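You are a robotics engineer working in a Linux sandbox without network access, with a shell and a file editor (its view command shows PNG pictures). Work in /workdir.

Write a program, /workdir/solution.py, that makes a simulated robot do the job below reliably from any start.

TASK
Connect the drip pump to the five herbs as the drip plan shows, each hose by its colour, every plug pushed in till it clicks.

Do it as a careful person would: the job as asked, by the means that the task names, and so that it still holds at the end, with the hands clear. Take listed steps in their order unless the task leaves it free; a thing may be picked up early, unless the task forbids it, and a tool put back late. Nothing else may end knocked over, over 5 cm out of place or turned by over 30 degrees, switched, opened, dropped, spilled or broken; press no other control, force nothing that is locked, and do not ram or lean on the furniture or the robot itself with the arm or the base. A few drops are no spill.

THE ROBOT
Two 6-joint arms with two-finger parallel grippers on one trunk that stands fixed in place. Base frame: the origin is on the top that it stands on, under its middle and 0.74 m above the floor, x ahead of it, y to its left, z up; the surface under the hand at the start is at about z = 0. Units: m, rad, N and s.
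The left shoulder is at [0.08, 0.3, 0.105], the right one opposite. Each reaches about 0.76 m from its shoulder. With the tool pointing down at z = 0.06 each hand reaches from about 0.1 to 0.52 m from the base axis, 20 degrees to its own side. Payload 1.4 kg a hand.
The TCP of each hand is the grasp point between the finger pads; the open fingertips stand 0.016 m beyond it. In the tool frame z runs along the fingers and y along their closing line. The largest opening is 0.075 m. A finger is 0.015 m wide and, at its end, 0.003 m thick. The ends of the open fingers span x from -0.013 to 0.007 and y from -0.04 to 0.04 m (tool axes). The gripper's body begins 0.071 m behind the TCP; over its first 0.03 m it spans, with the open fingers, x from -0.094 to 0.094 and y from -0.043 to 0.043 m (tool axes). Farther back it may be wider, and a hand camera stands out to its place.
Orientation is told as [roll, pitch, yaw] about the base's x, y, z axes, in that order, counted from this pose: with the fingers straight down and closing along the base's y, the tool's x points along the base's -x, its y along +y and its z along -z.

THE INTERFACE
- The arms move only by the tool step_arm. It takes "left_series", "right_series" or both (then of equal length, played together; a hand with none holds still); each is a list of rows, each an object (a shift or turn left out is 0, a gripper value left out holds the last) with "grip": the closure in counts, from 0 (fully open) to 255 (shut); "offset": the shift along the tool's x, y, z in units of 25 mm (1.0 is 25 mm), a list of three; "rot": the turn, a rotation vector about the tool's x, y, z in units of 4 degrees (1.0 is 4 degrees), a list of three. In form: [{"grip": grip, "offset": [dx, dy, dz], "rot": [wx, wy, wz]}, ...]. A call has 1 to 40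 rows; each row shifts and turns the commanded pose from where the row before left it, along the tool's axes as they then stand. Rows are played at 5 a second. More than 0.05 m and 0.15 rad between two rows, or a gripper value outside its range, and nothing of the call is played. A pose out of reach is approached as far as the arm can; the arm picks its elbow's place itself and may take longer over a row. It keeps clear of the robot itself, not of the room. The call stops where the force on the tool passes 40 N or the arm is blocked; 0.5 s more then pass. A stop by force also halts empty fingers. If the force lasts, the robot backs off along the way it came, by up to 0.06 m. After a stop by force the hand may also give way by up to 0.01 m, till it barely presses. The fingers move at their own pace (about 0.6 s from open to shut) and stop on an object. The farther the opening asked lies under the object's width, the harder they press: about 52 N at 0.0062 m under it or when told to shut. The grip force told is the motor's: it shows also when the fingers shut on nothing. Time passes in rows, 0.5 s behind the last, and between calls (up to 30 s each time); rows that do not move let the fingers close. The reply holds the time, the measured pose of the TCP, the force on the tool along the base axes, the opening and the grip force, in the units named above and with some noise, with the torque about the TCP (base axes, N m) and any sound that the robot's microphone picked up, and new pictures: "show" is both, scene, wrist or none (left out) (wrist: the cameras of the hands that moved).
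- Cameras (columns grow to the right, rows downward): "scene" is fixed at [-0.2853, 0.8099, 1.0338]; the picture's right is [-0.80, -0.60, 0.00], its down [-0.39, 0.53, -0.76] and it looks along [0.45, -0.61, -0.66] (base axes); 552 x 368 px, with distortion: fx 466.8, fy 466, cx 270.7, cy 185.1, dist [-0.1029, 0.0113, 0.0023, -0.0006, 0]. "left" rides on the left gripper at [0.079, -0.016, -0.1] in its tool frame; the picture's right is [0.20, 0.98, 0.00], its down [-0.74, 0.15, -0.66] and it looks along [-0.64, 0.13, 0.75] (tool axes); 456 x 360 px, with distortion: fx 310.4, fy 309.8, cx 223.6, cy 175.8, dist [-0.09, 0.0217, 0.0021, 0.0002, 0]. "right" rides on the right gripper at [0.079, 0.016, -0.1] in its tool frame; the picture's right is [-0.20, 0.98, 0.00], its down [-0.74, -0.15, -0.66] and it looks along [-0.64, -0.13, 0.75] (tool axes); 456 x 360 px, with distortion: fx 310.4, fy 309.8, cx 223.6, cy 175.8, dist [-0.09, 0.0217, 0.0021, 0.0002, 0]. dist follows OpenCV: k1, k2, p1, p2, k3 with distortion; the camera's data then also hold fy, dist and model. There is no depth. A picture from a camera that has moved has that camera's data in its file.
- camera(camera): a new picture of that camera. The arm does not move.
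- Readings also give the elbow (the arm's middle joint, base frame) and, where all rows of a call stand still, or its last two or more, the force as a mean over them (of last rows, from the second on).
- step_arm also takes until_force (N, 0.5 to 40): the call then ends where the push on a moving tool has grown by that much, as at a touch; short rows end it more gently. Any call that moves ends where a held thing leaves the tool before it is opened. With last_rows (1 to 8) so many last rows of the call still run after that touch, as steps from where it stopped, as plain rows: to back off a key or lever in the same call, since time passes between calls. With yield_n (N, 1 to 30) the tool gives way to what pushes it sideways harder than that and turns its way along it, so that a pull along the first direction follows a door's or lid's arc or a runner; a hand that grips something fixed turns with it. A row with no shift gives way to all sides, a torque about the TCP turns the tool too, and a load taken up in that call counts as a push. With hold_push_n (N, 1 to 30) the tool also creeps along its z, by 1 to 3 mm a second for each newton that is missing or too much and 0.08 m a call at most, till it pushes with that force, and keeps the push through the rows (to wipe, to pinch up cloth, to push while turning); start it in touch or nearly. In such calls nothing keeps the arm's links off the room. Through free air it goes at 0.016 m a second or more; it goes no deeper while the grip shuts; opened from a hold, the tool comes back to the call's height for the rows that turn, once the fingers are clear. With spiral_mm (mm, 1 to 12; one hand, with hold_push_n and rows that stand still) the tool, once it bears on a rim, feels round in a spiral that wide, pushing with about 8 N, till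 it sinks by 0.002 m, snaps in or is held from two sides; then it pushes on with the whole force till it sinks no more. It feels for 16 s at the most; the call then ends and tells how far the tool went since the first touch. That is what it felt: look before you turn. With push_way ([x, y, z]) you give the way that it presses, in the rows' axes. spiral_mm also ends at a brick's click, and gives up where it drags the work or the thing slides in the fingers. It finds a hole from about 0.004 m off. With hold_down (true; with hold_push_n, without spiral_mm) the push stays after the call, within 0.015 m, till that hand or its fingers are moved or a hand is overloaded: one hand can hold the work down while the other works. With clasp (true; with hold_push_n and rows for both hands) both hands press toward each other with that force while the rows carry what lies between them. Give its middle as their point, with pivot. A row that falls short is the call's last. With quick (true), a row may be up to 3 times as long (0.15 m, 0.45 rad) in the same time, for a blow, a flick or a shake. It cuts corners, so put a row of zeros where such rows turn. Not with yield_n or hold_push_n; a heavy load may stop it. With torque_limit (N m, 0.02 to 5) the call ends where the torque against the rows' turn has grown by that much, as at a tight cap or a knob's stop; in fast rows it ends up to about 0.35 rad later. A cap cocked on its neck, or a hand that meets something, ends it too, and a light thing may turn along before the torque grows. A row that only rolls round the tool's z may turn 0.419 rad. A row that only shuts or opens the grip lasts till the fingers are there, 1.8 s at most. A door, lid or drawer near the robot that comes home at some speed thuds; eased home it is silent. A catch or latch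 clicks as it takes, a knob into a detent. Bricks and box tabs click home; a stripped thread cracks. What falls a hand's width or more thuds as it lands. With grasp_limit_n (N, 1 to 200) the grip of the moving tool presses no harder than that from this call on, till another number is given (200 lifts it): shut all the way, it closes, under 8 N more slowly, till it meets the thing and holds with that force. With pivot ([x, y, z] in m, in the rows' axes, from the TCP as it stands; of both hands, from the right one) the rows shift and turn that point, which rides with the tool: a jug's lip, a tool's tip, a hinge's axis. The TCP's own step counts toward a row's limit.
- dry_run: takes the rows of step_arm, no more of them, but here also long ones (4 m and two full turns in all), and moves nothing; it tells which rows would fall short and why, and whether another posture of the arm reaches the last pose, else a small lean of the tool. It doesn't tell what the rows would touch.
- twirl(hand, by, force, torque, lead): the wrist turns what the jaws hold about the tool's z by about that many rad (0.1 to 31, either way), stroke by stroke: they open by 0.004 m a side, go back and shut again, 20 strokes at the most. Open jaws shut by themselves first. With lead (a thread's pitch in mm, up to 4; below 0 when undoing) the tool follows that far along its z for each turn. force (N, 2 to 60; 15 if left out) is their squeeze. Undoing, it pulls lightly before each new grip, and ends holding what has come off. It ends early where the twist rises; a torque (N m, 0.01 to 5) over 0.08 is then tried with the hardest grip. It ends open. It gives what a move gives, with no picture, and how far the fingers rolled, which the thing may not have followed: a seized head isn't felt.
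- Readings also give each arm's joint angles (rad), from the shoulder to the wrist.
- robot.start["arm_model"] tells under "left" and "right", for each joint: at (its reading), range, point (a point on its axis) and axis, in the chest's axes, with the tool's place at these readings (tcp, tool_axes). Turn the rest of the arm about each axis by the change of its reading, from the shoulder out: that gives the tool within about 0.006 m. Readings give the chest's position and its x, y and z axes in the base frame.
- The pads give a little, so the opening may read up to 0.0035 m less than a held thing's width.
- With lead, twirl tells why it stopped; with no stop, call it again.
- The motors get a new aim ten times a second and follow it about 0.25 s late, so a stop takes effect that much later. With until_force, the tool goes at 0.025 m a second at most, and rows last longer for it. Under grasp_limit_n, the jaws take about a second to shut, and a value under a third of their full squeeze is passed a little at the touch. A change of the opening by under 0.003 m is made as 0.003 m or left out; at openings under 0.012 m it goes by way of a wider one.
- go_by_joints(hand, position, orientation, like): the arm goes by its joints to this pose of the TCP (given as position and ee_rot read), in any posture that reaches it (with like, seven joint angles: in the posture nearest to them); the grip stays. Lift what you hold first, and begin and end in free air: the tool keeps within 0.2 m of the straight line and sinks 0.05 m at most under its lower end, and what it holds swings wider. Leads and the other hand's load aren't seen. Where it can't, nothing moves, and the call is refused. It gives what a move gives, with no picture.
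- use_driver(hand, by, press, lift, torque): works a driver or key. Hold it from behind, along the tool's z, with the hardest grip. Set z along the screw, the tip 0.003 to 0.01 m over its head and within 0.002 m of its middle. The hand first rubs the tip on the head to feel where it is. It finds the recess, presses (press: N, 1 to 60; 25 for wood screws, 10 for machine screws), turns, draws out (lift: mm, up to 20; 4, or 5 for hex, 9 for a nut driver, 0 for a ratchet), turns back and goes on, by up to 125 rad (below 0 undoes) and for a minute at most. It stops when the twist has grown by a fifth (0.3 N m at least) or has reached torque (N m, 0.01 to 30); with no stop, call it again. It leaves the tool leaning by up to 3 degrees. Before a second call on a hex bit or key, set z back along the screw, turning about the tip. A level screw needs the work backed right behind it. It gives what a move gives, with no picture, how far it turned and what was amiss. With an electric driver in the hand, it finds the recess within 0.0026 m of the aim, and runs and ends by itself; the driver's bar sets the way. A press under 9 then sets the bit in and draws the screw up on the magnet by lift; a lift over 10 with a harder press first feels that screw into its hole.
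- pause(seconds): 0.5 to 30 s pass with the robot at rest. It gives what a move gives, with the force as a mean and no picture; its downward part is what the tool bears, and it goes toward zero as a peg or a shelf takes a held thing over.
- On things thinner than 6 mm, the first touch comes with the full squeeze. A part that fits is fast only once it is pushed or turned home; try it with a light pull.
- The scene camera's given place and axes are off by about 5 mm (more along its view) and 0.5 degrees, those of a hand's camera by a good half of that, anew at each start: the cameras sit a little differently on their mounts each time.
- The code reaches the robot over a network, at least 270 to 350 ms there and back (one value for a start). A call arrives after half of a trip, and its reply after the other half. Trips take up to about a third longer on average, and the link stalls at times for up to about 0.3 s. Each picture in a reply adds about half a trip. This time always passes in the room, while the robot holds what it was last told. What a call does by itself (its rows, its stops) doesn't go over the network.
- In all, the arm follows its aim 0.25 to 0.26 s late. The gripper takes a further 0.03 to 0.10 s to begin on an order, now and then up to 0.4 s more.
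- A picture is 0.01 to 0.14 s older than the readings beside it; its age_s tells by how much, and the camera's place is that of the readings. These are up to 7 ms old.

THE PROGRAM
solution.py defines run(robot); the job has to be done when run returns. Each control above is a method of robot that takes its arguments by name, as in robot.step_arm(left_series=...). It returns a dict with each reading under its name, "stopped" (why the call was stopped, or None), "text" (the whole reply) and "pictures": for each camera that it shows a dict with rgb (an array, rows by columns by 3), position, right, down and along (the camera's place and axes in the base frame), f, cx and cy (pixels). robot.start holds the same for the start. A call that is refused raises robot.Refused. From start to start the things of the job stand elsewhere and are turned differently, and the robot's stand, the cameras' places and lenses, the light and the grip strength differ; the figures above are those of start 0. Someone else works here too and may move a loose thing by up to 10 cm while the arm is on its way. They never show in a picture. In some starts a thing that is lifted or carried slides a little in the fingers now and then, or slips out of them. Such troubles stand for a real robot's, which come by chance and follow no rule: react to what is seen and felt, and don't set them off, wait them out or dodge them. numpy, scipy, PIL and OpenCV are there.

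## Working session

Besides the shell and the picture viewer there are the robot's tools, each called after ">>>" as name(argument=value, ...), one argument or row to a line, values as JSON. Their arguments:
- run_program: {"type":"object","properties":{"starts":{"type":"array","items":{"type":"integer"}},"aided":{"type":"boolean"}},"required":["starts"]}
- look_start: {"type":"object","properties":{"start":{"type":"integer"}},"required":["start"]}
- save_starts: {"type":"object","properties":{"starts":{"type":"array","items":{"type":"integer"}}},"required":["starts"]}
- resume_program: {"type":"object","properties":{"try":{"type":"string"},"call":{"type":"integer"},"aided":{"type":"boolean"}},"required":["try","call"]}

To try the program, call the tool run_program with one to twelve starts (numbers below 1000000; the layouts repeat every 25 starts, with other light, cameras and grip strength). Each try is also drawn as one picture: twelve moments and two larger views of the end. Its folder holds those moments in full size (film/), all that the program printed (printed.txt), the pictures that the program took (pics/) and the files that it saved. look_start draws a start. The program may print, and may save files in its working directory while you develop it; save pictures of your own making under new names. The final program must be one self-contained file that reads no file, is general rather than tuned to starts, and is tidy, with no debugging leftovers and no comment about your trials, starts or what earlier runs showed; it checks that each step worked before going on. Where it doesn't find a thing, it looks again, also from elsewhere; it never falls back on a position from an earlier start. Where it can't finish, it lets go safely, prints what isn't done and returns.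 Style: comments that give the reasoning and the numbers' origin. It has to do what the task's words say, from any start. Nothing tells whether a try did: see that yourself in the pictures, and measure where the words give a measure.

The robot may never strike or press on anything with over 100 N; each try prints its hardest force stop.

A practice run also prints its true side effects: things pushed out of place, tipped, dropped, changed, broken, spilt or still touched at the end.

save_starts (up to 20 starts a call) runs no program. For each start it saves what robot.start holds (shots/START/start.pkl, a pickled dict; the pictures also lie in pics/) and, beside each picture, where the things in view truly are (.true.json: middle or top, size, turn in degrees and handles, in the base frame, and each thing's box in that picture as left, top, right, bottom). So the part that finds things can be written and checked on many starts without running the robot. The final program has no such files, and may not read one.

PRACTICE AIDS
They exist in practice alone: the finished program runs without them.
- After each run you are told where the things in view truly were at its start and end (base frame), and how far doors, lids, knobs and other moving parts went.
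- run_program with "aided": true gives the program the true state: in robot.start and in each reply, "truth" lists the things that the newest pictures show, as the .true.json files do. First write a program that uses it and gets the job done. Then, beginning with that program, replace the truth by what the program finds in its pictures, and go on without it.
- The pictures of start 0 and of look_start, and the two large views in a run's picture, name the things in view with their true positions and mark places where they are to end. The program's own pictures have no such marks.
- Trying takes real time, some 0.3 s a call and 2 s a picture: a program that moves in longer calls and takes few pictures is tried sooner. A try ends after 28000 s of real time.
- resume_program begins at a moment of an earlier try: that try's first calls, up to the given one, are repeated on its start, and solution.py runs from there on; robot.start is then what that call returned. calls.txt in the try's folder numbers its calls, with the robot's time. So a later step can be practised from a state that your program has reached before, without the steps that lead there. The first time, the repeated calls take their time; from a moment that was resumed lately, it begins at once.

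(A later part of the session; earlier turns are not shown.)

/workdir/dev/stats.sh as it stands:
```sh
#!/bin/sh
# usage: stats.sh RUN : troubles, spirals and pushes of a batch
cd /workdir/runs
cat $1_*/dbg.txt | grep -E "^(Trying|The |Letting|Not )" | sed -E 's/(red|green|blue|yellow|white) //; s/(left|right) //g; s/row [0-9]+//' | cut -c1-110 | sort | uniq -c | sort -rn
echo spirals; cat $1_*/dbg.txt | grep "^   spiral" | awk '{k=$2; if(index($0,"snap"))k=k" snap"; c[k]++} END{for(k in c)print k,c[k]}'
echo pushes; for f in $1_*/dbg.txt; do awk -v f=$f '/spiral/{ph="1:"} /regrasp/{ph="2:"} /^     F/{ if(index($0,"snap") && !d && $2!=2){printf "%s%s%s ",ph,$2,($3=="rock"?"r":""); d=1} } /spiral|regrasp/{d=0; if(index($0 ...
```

>>> run_program(
  starts=[128,130,134,135,140,141,122,124,125,127,132,136],
  aided=true,
)

```text
start 128: the program ran to its end; ended at 1186 s after 578 calls; force stops 2, the hardest at 51 N; side effects: none; picture: runs/034_start128/film.png
truly, at the start (base frame, m): blue hose middle [0.289, 0.034, 0.004]; blue plug middle [0.293, 0.268, 0.008], turned 60.0 degrees; blue plug middle [0.286, -0.201, 0.008], turned 47.0 degrees; yellow hose middle [0.181, 0.044, 0.004]; yellow plug middle [0.225, 0.275, 0.008], turned 21.0 degrees; yellow plug middle [0.139, -0.187, 0.008], turned 39.0 degrees; red hose middle [0.348, 0.067, 0.006]; red plug middle [0.381, 0.297, 0.008], turned 125.0 degrees; red plug middle [0.265, -0.148, 0.008], turned -124.0 degrees; white hose middle [0.21, -0.152, 0.004]; white plug middle [0.226, 0.082, 0.008], turned 11.0 degrees; white plug middle [0.194, -0.386, 0.008], turned 5.0 degrees; green hose middle [0.338, -0.1, 0.004]; green plug middle [0.374, -0.332, 0.008], turned 45.0 degrees
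truly, at the end (base frame, m): blue hose middle [0.322, 0.178, 0.03]; blue plug middle [0.419, 0.33, 0.05], turned 17.0 degrees; blue plug middle [0.419, 0.03, 0.05], turned 171.0 degrees; yellow hose middle [0.308, -0.119, 0.03]; yellow plug middle [0.419, -0.01, 0.05], turned -70.0 degrees; yellow plug middle [0.418, -0.23, 0.05], turned -138.0 degrees; red hose middle [0.32, 0.091, 0.025]; red plug middle [0.419, 0.23, 0.05], turned 11.0 degrees; red plug middle [0.419, -0.05, 0.05], turned -159.0 degrees; white hose middle [0.309, 0.018, 0.027]; white plug middle [0.419, 0.13, 0.05], turned 1.0 degrees; white plug middle [0.419, -0.09, 0.05], turned -174.0 degrees; green hose middle [0.305, -0.231, 0.026]; green plug middle [0.419, -0.13, 0.049], turned 0.0 degrees; green plug middle [0.419, -0.33, 0.05], turned -132.0 degrees
clicked [0, 1, 2, 3, 4, 5, 6, 7, 8, 9] seated [0, 1, 2, 3, 4, 5, 6, 7, 8, 9] t 1186

start 130: the program ran to its end; ended at 1199 s after 567 calls; force stops 0; side effects: none; picture: runs/034_start130/film.png
truly, at the start (base frame, m): blue hose middle [0.323, 0.145, 0.004]; blue plug middle [0.318, 0.379, 0.008], turned 39.0 degrees; blue plug middle [0.328, -0.09, 0.008], turned 74.0 degrees; yellow hose middle [0.16, 0.091, 0.004]; yellow plug middle [0.179, 0.325, 0.008], turned 27.0 degrees; yellow plug middle [0.141, -0.143, 0.008], turned 45.0 degrees; red hose middle [0.375, 0.06, 0.004]; red plug middle [0.367, 0.294, 0.008], turned 59.0 degrees; red plug middle [0.384, -0.175, 0.008], turned 57.0 degrees; white hose middle [0.229, -0.031, 0.004]; white plug middle [0.24, 0.204, 0.008], turned 12.0 degrees; white plug middle [0.218, -0.265, 0.008], turned 7.0 degrees; green hose middle [0.304, -0.04, 0.006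]; green plug middle [0.35, 0.19, 0.008], turned -102.0 degrees; green plug middle [0.277, -0.273, 0.008], turned 161.0 degrees
truly, at the end (base frame, m): blue hose middle [0.322, 0.278, 0.03]; blue plug middle [0.419, 0.43, 0.05], turned -15.0 degrees; blue plug middle [0.419, 0.13, 0.05], turned -155.0 degrees; yellow hose middle [0.308, -0.02, 0.03]; yellow plug middle [0.419, 0.09, 0.05], turned -26.0 degrees; yellow plug middle [0.419, -0.13, 0.05], turned -164.0 degrees; red hose middle [0.32, 0.191, 0.025]; red plug middle [0.419, 0.33, 0.05], turned 12.0 degrees; red plug middle [0.419, 0.05, 0.05], turned -110.0 degrees; white hose middle [0.308, 0.119, 0.027]; white plug middle [0.419, 0.23, 0.05], turned -12.0 degrees; white plug middle [0.419, 0.01, 0.05], turned 91.0 degrees; green hose middle [0.305, -0.13, 0.025]; green plug middle [0.419, -0.03, 0.05], turned -25.0 degrees; green plug middle [0.419, -0.23, 0.05], turned 145.0 degrees
clicked [0, 1, 2, 3, 4, 5, 6, 7, 8, 9] seated [0, 1, 2, 3, 4, 5, 6, 7, 8, 9] t 1198

start 134: the program ran to its end; ended at 1260 s after 629 calls; force stops 1, the hardest at 40 N; side effects: none; picture: runs/034_start134/film.png
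truly, at the start (base frame, m): blue hose middle [0.387, 0.185, 0.004]; yellow hose middle [0.176, 0.169, 0.004]; yellow plug middle [0.196, -0.064, 0.008], turned 55.0 degrees; red hose middle [0.346, 0.0, 0.004]; red plug middle [0.336, 0.234, 0.008], turned 112.0 degrees; red plug middle [0.357, -0.234, 0.008], turned 20.0 degrees; white hose middle [0.24, -0.021, 0.004]; white plug middle [0.237, 0.214, 0.008], turned 16.0 degrees; white plug middle [0.244, -0.255, 0.008], turned 10.0 degrees; green hose middle [0.292, 0.045, 0.004]; green plug middle [0.302, 0.279, 0.008], turned 5.0 degrees; green plug middle [0.28, -0.189, 0.008], turned 9.0 degrees
truly, at the end (base frame, m): blue hose middle [0.322, 0.322, 0.03]; blue plug middle [0.418, 0.479, 0.05], turned -35.0 degrees; yellow hose middle [0.308, 0.03, 0.03]; yellow plug middle [0.418, -0.08, 0.05], turned 176.0 degrees; red hose middle [0.32, 0.239, 0.026]; red plug middle [0.418, 0.38, 0.05], turned 33.0 degrees; green hose middle [0.305, -0.08, 0.025]; green plug middle [0.418, -0.18, 0.05], turned -163.0 degrees
clicked [0, 1, 2, 3, 4, 5, 6, 7, 8, 9] seated [0, 1, 2, 3, 4, 5, 6, 7, 8, 9] t 1260

start 135: the program ran to its end; ended at 1468 s after 691 calls; force stops 0; side effects: none; picture: runs/034_start135/film.png
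truly, at the start (base frame, m): blue hose middle [0.28, -0.016, 0.004]; blue plug middle [0.306, 0.217, 0.008], turned 23.0 degrees; blue plug middle [0.274, -0.25, 0.008], turned 59.0 degrees; yellow hose middle [0.235, 0.106, 0.006]; yellow plug middle [0.293, 0.333, 0.008], turned 155.0 degrees; yellow plug middle [0.173, -0.12, 0.008], turned -68.0 degrees; red hose middle [0.388, 0.07, 0.004]; red plug middle [0.386, 0.304, 0.008], turned 110.0 degrees; red plug middle [0.392, -0.165, 0.008], turned 18.0 degrees; white hose middle [0.221, 0.078, 0.004]; white plug middle [0.231, 0.312, 0.008], turned 10.0 degrees; white plug middle [0.241, -0.155, 0.008], turned 25.0 degrees; green hose middle [0.319, 0.097, 0.004]; green plug middle [0.347, 0.329, 0.008], turned 0.0 degrees; green plug middle [0.29, -0.136, 0.008], turned 5.0 degrees
truly, at the end (base frame, m): blue hose middle [0.322, 0.229, 0.03]; blue plug middle [0.419, 0.38, 0.05], turned 8.0 degrees; blue plug middle [0.419, 0.08, 0.05], turned 154.0 degrees; yellow hose middle [0.308, -0.07, 0.029]; yellow plug middle [0.419, 0.04, 0.05], turned 18.0 degrees; yellow plug middle [0.419, -0.18, 0.05], turned 163.0 degrees; red hose middle [0.319, 0.141, 0.025]; red plug middle [0.418, 0.28, 0.05], turned -20.0 degrees; red plug middle [0.419, 0.0, 0.05], turned -161.0 degrees; white hose middle [0.307, 0.068, 0.03]; white plug middle [0.418, 0.18, 0.05], turned -45.0 degrees; white plug middle [0.419, -0.04, 0.05], turned 171.0 degrees; green hose middle [0.305, -0.18, 0.026]; green plug middle [0.419, -0.08, 0.05], turned -16.0 degrees; green plug middle [0.418, -0.28, 0.05], turned -149.0 degrees
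clicked [0, 1, 2, 3, 4, 5, 6, 7, 8, 9] seated [0, 1, 2, 3, 4, 5, 6, 7, 8, 9] t 1468

start 140: the program ran to its end; ended at 1147 s after 555 calls; force stops 0; side effects: none; picture: runs/034_start140/film.png
truly, at the start (base frame, m): blue hose middle [0.28, -0.251, 0.004]; blue plug middle [0.288, -0.017, 0.008], turned 43.0 degrees; blue plug middle [0.272, -0.486, 0.008], turned 68.0 degrees; yellow hose middle [0.2, 0.023, 0.004]; yellow plug middle [0.224, 0.256, 0.008], turned 37.0 degrees; yellow plug middle [0.178, -0.211, 0.008], turned 65.0 degrees; red hose middle [0.391, -0.195, 0.004]; red plug middle [0.403, 0.039, 0.008], turned 106.0 degrees; red plug middle [0.38, -0.429, 0.008], turned 15.0 degrees; white hose middle [0.254, -0.182, 0.005]; white plug middle [0.245, 0.052, 0.008], turned 5.0 degrees; white plug middle [0.283, -0.415, 0.008], turned -94.0 degrees; green hose middle [0.35, -0.109, 0.004]; green plug middle [0.319, -0.342, 0.008], turned 5.0 degrees
truly, at the end (base frame, m): blue hose middle [0.322, 0.128, 0.029]; blue plug middle [0.419, 0.28, 0.05], turned -8.0 degrees; yellow hose middle [0.308, -0.169, 0.029]; yellow plug middle [0.418, -0.28, 0.05], turned -157.0 degrees; red hose middle [0.32, 0.041, 0.024]; red plug middle [0.419, 0.18, 0.05], turned 41.0 degrees; red plug middle [0.419, -0.1, 0.05], turned -142.0 degrees; white hose middle [0.309, -0.032, 0.026]; white plug middle [0.419, -0.14, 0.05], turned -148.0 degrees; green hose middle [0.305, -0.281, 0.025]; green plug middle [0.418, -0.18, 0.05], turned -1.0 degrees; green plug middle [0.419, -0.38, 0.05], turned 165.0 degrees
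clicked [0, 1, 2, 3, 4, 5, 6, 7, 8, 9] seated [0, 1, 2, 3, 4, 5, 6, 7, 8, 9] t 1147

start 141: the program ran to its end; ended at 1090 s after 543 calls; force stops 1, the hardest at 40 N; side effects: none; picture: runs/034_start141/film.png
truly, at the start (base frame, m): blue hose middle [0.253, 0.077, 0.006]; blue plug middle [0.23, 0.31, 0.008], turned 51.0 degrees; blue plug middle [0.276, -0.156, 0.008], turned 162.0 degrees; yellow hose middle [0.15, -0.037, 0.004]; yellow plug middle [0.124, 0.196, 0.008], turned 38.0 degrees; yellow plug middle [0.177, -0.27, 0.008], turned 56.0 degrees; red hose middle [0.362, 0.115, 0.004]; red plug middle [0.353, 0.349, 0.008], turned 111.0 degrees; red plug middle [0.371, -0.119, 0.008], turned 20.0 degrees; white hose middle [0.252, 0.078, 0.004]; white plug middle [0.285, 0.309, 0.008], turned 93.0 degrees; white plug middle [0.218, -0.154, 0.008], turned 17.0 degrees; green hose middle [0.331, 0.036, 0.004]; green plug middle [0.339, 0.271, 0.008], turned 5.0 degrees; green plug middle [0.323, -0.198, 0.008], turned 10.0 degrees
truly, at the end (base frame, m): blue hose middle [0.323, 0.225, 0.034]; blue plug middle [0.419, 0.38, 0.05], turned -26.0 degrees; blue plug middle [0.419, 0.08, 0.05], turned -90.0 degrees; yellow hose middle [0.308, -0.07, 0.03]; yellow plug middle [0.419, 0.04, 0.05], turned -22.0 degrees; yellow plug middle [0.419, -0.18, 0.05], turned 160.0 degrees; red hose middle [0.32, 0.141, 0.024]; red plug middle [0.419, 0.28, 0.05], turned 4.0 degrees; red plug middle [0.419, 0.0, 0.05], turned -96.0 degrees; white hose middle [0.329, 0.081, 0.033]; white plug middle [0.419, 0.181, 0.05], turned 16.0 degrees; white plug middle [0.419, -0.04, 0.05], turned 149.0 degrees; green hose middle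 [0.305, -0.18, 0.026]; green plug middle [0.419, -0.08, 0.05], turned 4.0 degrees; green plug middle [0.418, -0.28, 0.05], turned -130.0 degrees
clicked [0, 1, 2, 3, 4, 5, 6, 7, 8, 9] seated [0, 1, 2, 3, 4, 5, 6, 7, 8, 9] t 1090

start 122: the program ran to its end; ended at 1006 s after 505 calls; force stops 0; side effects: none; picture: runs/034_start122/film.png
truly, at the start (base frame, m): blue hose middle [0.349, 0.002, 0.004]; blue plug middle [0.369, 0.236, 0.008], turned 80.0 degrees; blue plug middle [0.326, -0.232, 0.008], turned 68.0 degrees; yellow hose middle [0.214, 0.187, 0.008]; yellow plug middle [0.311, 0.398, 0.009], turned -147.0 degrees; yellow plug middle [0.176, -0.04, 0.008], turned 12.0 degrees; red hose middle [0.338, 0.207, 0.004]; red plug middle [0.36, 0.441, 0.008], turned 91.0 degrees; red plug middle [0.317, -0.026, 0.008], turned 33.0 degrees; white hose middle [0.253, 0.103, 0.004]; white plug middle [0.244, 0.337, 0.008], turned 105.0 degrees; white plug middle [0.235, -0.13, 0.008], turned 9.0 degrees; green hose middle [0.305, 0.076, 0.004]; green plug middle [0.302, 0.311, 0.008], turned 20.0 degrees; green plug middle [0.284, -0.156, 0.008], turned 4.0 degrees
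truly, at the end (base frame, m): blue hose middle [0.322, 0.329, 0.029]; blue plug middle [0.419, 0.48, 0.05], turned -16.0 degrees; blue plug middle [0.418, 0.18, 0.05], turned -169.0 degrees; yellow hose middle [0.308, 0.031, 0.028]; yellow plug middle [0.419, 0.14, 0.05], turned 89.0 degrees; yellow plug middle [0.418, -0.08, 0.05], turned 91.0 degrees; red hose middle [0.32, 0.241, 0.024]; red plug middle [0.419, 0.38, 0.05], turned -4.0 degrees; red plug middle [0.419, 0.1, 0.05], turned -136.0 degrees; white hose middle [0.307, 0.167, 0.03]; white plug middle [0.419, 0.28, 0.05], turned 0.0 degrees; white plug middle [0.419, 0.06, 0.05], turned 68.0 degrees; green hose middle [0.305, -0.08, 0.025]; green plug middle [0.419, 0.02, 0.05], turned -52.0 degrees; green plug middle [0.419, -0.18, 0.05], turned 179.0 degrees
clicked [0, 1, 2, 3, 4, 5, 6, 7, 8, 9] seated [0, 1, 2, 3, 4, 5, 6, 7, 8, 9] t 1006

start 124: the program ran to its end; ended at 1530 s after 759 calls; force stops 0; side effects: none; picture: runs/034_start124/film.png
truly, at the start (base frame, m): blue hose middle [0.273, -0.08, 0.004]; blue plug middle [0.279, 0.154, 0.008], turned 86.0 degrees; blue plug middle [0.267, -0.315, 0.008], turned 58.0 degrees; yellow hose middle [0.209, 0.118, 0.004]; yellow plug middle [0.274, 0.344, 0.008], turned 8.0 degrees; yellow plug middle [0.151, -0.109, 0.008], turned 52.0 degrees; red hose middle [0.378, 0.052, 0.004]; red plug middle [0.371, 0.286, 0.008], turned 111.0 degrees; red plug middle [0.386, -0.182, 0.008], turned 19.0 degrees; white hose middle [0.211, -0.075, 0.005]; white plug middle [0.302, 0.139, 0.009], turned -148.0 degrees; white plug middle [0.162, -0.303, 0.008], turned -7.0 degrees; green hose middle [0.398, -0.032, 0.004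]; green plug middle [0.396, 0.203, 0.008], turned 8.0 degrees; green plug middle [0.398, -0.266, 0.008], turned 12.0 degrees
truly, at the end (base frame, m): blue hose middle [0.322, 0.228, 0.033]; blue plug middle [0.419, 0.38, 0.05], turned -24.0 degrees; blue plug middle [0.418, 0.08, 0.05], turned 4.0 degrees; yellow hose middle [0.309, -0.069, 0.029]; yellow plug middle [0.419, 0.04, 0.05], turned -152.0 degrees; yellow plug middle [0.419, -0.18, 0.05], turned 172.0 degrees; red hose middle [0.32, 0.14, 0.026]; red plug middle [0.419, 0.28, 0.05], turned 20.0 degrees; red plug middle [0.419, 0.0, 0.05], turned -138.0 degrees; white hose middle [0.309, 0.067, 0.024]; white plug middle [0.418, 0.18, 0.05], turned -17.0 degrees; white plug middle [0.419, -0.04, 0.05], turned 180.0 degrees; green hose middle [0.307, -0.181, 0.023]; green plug middle [0.419, -0.08, 0.05], turned 56.0 degrees; green plug middle [0.418, -0.28, 0.05], turned 175.0 degrees
clicked [0, 1, 2, 3, 4, 5, 6, 7, 8, 9] seated [0, 1, 2, 3, 4, 5, 6, 7, 8, 9] t 1530

start 125: the program ran to its end; ended at 1133 s after 576 calls; force stops 0; side effects: none; picture: runs/034_start125/film.png
truly, at the start (base frame, m): blue hose middle [0.397, -0.14, 0.004]; blue plug middle [0.393, 0.094, 0.008], turned 40.0 degrees; blue plug middle [0.401, -0.375, 0.008], turned 39.0 degrees; yellow hose middle [0.17, 0.051, 0.004]; yellow plug middle [0.205, 0.283, 0.008], turned 23.0 degrees; yellow plug middle [0.136, -0.181, 0.008], turned 41.0 degrees; red hose middle [0.372, -0.038, 0.004]; red plug middle [0.364, 0.196, 0.008], turned 111.0 degrees; red plug middle [0.381, -0.272, 0.008], turned 20.0 degrees; white hose middle [0.224, -0.104, 0.004]; white plug middle [0.238, 0.13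, 0.008], turned 12.0 degrees; white plug middle [0.211, -0.339, 0.008], turned 6.0 degrees; green hose middle [0.32, -0.032, 0.004]; green plug middle [0.305, 0.202, 0.008], turned 11.0 degrees; green plug middle [0.333, -0.267, 0.008], turned 15.0 degrees
truly, at the end (base frame, m): blue hose middle [0.322, 0.23, 0.034]; blue plug middle [0.419, 0.38, 0.05], turned 92.0 degrees; blue plug middle [0.419, 0.08, 0.05], turned 88.0 degrees; yellow hose middle [0.307, -0.07, 0.029]; yellow plug middle [0.419, 0.04, 0.05], turned 1.0 degrees; yellow plug middle [0.418, -0.18, 0.05], turned 161.0 degrees; red hose middle [0.319, 0.141, 0.025]; red plug middle [0.418, 0.28, 0.05], turned 44.0 degrees; red plug middle [0.418, 0.0, 0.05], turned 173.0 degrees; white hose middle [0.308, 0.069, 0.027]; white plug middle [0.418, 0.18, 0.05], turned -36.0 degrees; white plug middle [0.419, -0.04, 0.05], turned -166.0 degrees; green hose middle [0.305, -0.18, 0.025]; green plug middle [0.419, -0.08, 0.05], turned 5.0 degrees
clicked [0, 1, 2, 3, 4, 5, 6, 7, 8, 9] seated [0, 1, 2, 3, 4, 5, 6, 7, 8, 9] t 1133

start 127: the program ran to its end; ended at 1121 s after 533 calls; force stops 0; side effects: none; picture: runs/034_start127/film.png
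truly, at the start (base frame, m): blue hose middle [0.381, 0.121, 0.004]; blue plug middle [0.346, 0.353, 0.008], turned 40.0 degrees; blue plug middle [0.422, -0.11, 0.008], turned 56.0 degrees; yellow hose middle [0.159, -0.002, 0.004]; yellow plug middle [0.149, -0.236, 0.008], turned 47.0 degrees; red hose middle [0.324, -0.058, 0.011]; red plug middle [0.319, 0.176, 0.008], turned -173.0 degrees; red plug middle [0.304, -0.29, 0.01], turned -20.0 degrees; white hose middle [0.302, 0.01, 0.007]; white plug middle [0.256, 0.24, 0.008], turned 5.0 degrees; white plug middle [0.371, -0.214, 0.008], turned -158.0 degrees; green hose middle [0.299, 0.022, 0.004]; green plug middle [0.32, 0.255, 0.008], turned 17.0 degrees; green plug middle [0.314, -0.21, 0.008], turned -153.0 degrees
truly, at the end (base frame, m): blue hose middle [0.322, 0.23, 0.035]; blue plug middle [0.419, 0.38, 0.05], turned 92.0 degrees; blue plug middle [0.419, 0.08, 0.05], turned 88.0 degrees; yellow hose middle [0.308, -0.068, 0.031]; yellow plug middle [0.419, 0.04, 0.05], turned -77.0 degrees; yellow plug middle [0.419, -0.18, 0.05], turned -170.0 degrees; red hose middle [0.319, 0.144, 0.028]; red plug middle [0.418, 0.28, 0.05], turned -91.0 degrees; red plug middle [0.419, 0.0, 0.05], turned -89.0 degrees; white hose middle [0.307, 0.071, 0.028]; white plug middle [0.419, 0.18, 0.05], turned -90.0 degrees; white plug middle [0.419, -0.04, 0.05], turned -89.0 degrees; green hose middle [0.305, -0.18, 0.026]; green plug middle [0.419, -0.08, 0.05], turned -2.0 degrees; green plug middle [0.419, -0.28, 0.05], turned -168.0 degrees
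clicked [0, 1, 2, 3, 4, 5, 6, 7, 8, 9] seated [0, 1, 2, 3, 4, 5, 6, 7, 8, 9] t 1120

start 132: the program ran to its end; ended at 1183 s after 591 calls; force stops 0; side effects: none; picture: runs/034_start132/film.png
truly, at the start (base frame, m): blue hose middle [0.362, 0.056, 0.004]; blue plug middle [0.345, 0.289, 0.008], turned 40.0 degrees; blue plug middle [0.415, -0.172, 0.008], turned 117.0 degrees; yellow hose middle [0.171, 0.084, 0.004]; yellow plug middle [0.194, 0.317, 0.008], turned 26.0 degrees; yellow plug middle [0.149, -0.15, 0.008], turned 44.0 degrees; red hose middle [0.391, -0.055, 0.007]; red plug middle [0.417, 0.178, 0.008], turned -7.0 degrees; red plug middle [0.357, -0.287, 0.008], turned 172.0 degrees; white hose middle [0.259, -0.078, 0.004]; white plug middle [0.216, 0.153, 0.008], turned 48.0 degrees; white plug middle [0.303, -0.308, 0.008], turned 45.0 degrees; green hose middle [0.279, -0.009, 0.004]; green plug middle [0.244, 0.223, 0.008], turned 42.0 degrees; green plug middle [0.335, -0.236, 0.008], turned 101.0 degrees
truly, at the end (base frame, m): blue hose middle [0.323, 0.228, 0.028]; blue plug middle [0.419, 0.38, 0.05], turned -30.0 degrees; blue plug middle [0.418, 0.08, 0.05], turned 153.0 degrees; yellow hose middle [0.308, -0.069, 0.03]; yellow plug middle [0.419, 0.04, 0.05], turned -55.0 degrees; yellow plug middle [0.419, -0.18, 0.05], turned 145.0 degrees; red hose middle [0.317, 0.139, 0.026]; red plug middle [0.418, 0.28, 0.05], turned -88.0 degrees; red plug middle [0.419, 0.0, 0.05], turned -92.0 degrees; white hose middle [0.308, 0.068, 0.026]; white plug middle [0.418, 0.18, 0.05], turned -7.0 degrees; white plug middle [0.419, -0.04, 0.05], turned -117.0 degrees; green hose middle [0.305,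 -0.181, 0.025]; green plug middle [0.419, -0.08, 0.05], turned -76.0 degrees; green plug middle [0.419, -0.28, 0.05], turned 165.0 degrees
clicked [0, 1, 2, 3, 4, 5, 6, 7, 8, 9] seated [0, 1, 2, 3, 4, 5, 6, 7, 8, 9] t 1183

start 136: the program ran to its end; ended at 1136 s after 621 calls; force stops 0; side effects: none; picture: runs/034_start136/film.png
truly, at the start (base frame, m): blue hose middle [0.267, 0.004, 0.004]; blue plug middle [0.263, 0.238, 0.008], turned 40.0 degrees; blue plug middle [0.272, -0.23, 0.008], turned 39.0 degrees; yellow hose middle [0.153, -0.035, 0.004]; yellow plug middle [0.15, -0.27, 0.008], turned 49.0 degrees; red hose middle [0.371, 0.079, 0.004]; red plug middle [0.364, 0.313, 0.008], turned 111.0 degrees; red plug middle [0.379, -0.156, 0.008], turned 19.0 degrees; white hose middle [0.205, 0.116, 0.004]; white plug middle [0.172, 0.349, 0.008], turned 23.0 degrees; white plug middle [0.238, -0.116, 0.008], turned 17.0 degrees; green hose middle [0.298, 0.098, 0.004]; green plug middle [0.282, 0.332, 0.008], turned 11.0 degrees; green plug middle [0.312, -0.136, 0.008], turned 16.0 degrees
truly, at the end (base frame, m): blue hose middle [0.322, 0.278, 0.03]; blue plug middle [0.419, 0.43, 0.05], turned 6.0 degrees; blue plug middle [0.419, 0.13, 0.05], turned 147.0 degrees; yellow hose middle [0.308, -0.02, 0.03]; yellow plug middle [0.419, 0.09, 0.05], turned 89.0 degrees; yellow plug middle [0.418, -0.13, 0.05], turned 91.0 degrees; red hose middle [0.32, 0.191, 0.025]; red plug middle [0.419, 0.33, 0.05], turned -1.0 degrees; red plug middle [0.419, 0.05, 0.05], turned -94.0 degrees; white hose middle [0.308, 0.119, 0.027]; white plug middle [0.419, 0.23, 0.05], turned -17.0 degrees; white plug middle [0.419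, 0.01, 0.049], turned 179.0 degrees; green hose middle [0.304, -0.132, 0.026]; green plug middle [0.418, -0.03, 0.05], turned -88.0 degrees; green plug middle [0.419, -0.23, 0.05], turned -143.0 degrees
clicked [0, 1, 2, 3, 4, 5, 6, 7, 8, 9] seated [0, 1, 2, 3, 4, 5, 6, 7, 8, 9] t 1136
```

```bash
cd /workdir && ls && wc -l src/*.py && grep -c '#DBG' src/*.py && dev/stats.sh 034 | tail -30
```

```text
build.sh
dev
old
pics
runs
shots
solution.py
src
start0
tmp
tools.py
   131 src/10_head.py
   135 src/20_arm.py
   419 src/30_vision.py
    47 src/35_plan.py
   107 src/40_calib.py
   239 src/50_motion.py
   427 src/60_hand.py
   615 src/80_job.py
  2120 total
src/10_head.py:3
src/20_arm.py:1
src/30_vision.py:0
src/35_plan.py:1
src/40_calib.py:0
src/50_motion.py:11
src/60_hand.py:46
src/80_job.py:28
      4 Trying again: the plug sits badly in the fingers.
      3 Trying again: the hose cannot be reached.
      3 Trying again: the fingers did not close on the hose alone.
      2 Trying again: something keeps the fingers off the hose.
      1 Trying again: the arm stopped in  (hand): the force on the tool passed its limit at 51 N (the readings are fro
      1 The push ended early: the arm stopped in  (hand): the force on the tool passed its limit at 42 N (the readings
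      1 The push ended early: the arm stopped in  (hand): the force on the tool passed its limit at 40 N (the readings
spirals
sank 75
None 37
stopped 1
sank snap 29
pushes
2:17r 2:26 S S 1:21r 1:16 1:21r 1:21 S 1:21r  034_start122/dbg.txt
2:30r 1:21 S S 2:22r 1:21r 2:22r 1:16r S 1:21  034_start124/dbg.txt
S 1:21r S 1:21r S 1:21 2:22r 1:21r 1:21r 1:21  034_start125/dbg.txt
2:22r 1:21r 1:21r 1:21r 2:26r 1:16r 2:5 1:21 1:21r 1:16r  034_start127/dbg.txt
S 1:16r 2:26r 1:16r S 1:21r 1:16r 1:21r 2:22r 1:21r  034_start128/dbg.txt
2:30r 1:16r S 1:21r 1:21 1:21r 1:21r S 1:21r 1:21r  034_start130/dbg.txt
2:26r 1:21 1:21r 1:16r S 2:17r S 1:21 1:21r 1:21  034_start132/dbg.txt
S 2:17r 1:16r 1:21 2:17r 1:16 S 1:21r 1:16r 2:17  034_start134/dbg.txt
1:21r S 2:22r 1:21r S 2:17r S 1:16r 2:17r 1:21  034_start135/dbg.txt
S 1:21 S 1:21r S 2:22 2:26r S 1:16r 1:16r  034_start136/dbg.txt
S 1:16r 1:21r S 1:16r 1:21r 1:16r 1:21r 2:30r 1:21r  034_start140/dbg.txt
S 1:21r 2:22r 1:16r S 1:21 S 1:21r 1:21r 1:16r  034_start141/dbg.txt
```

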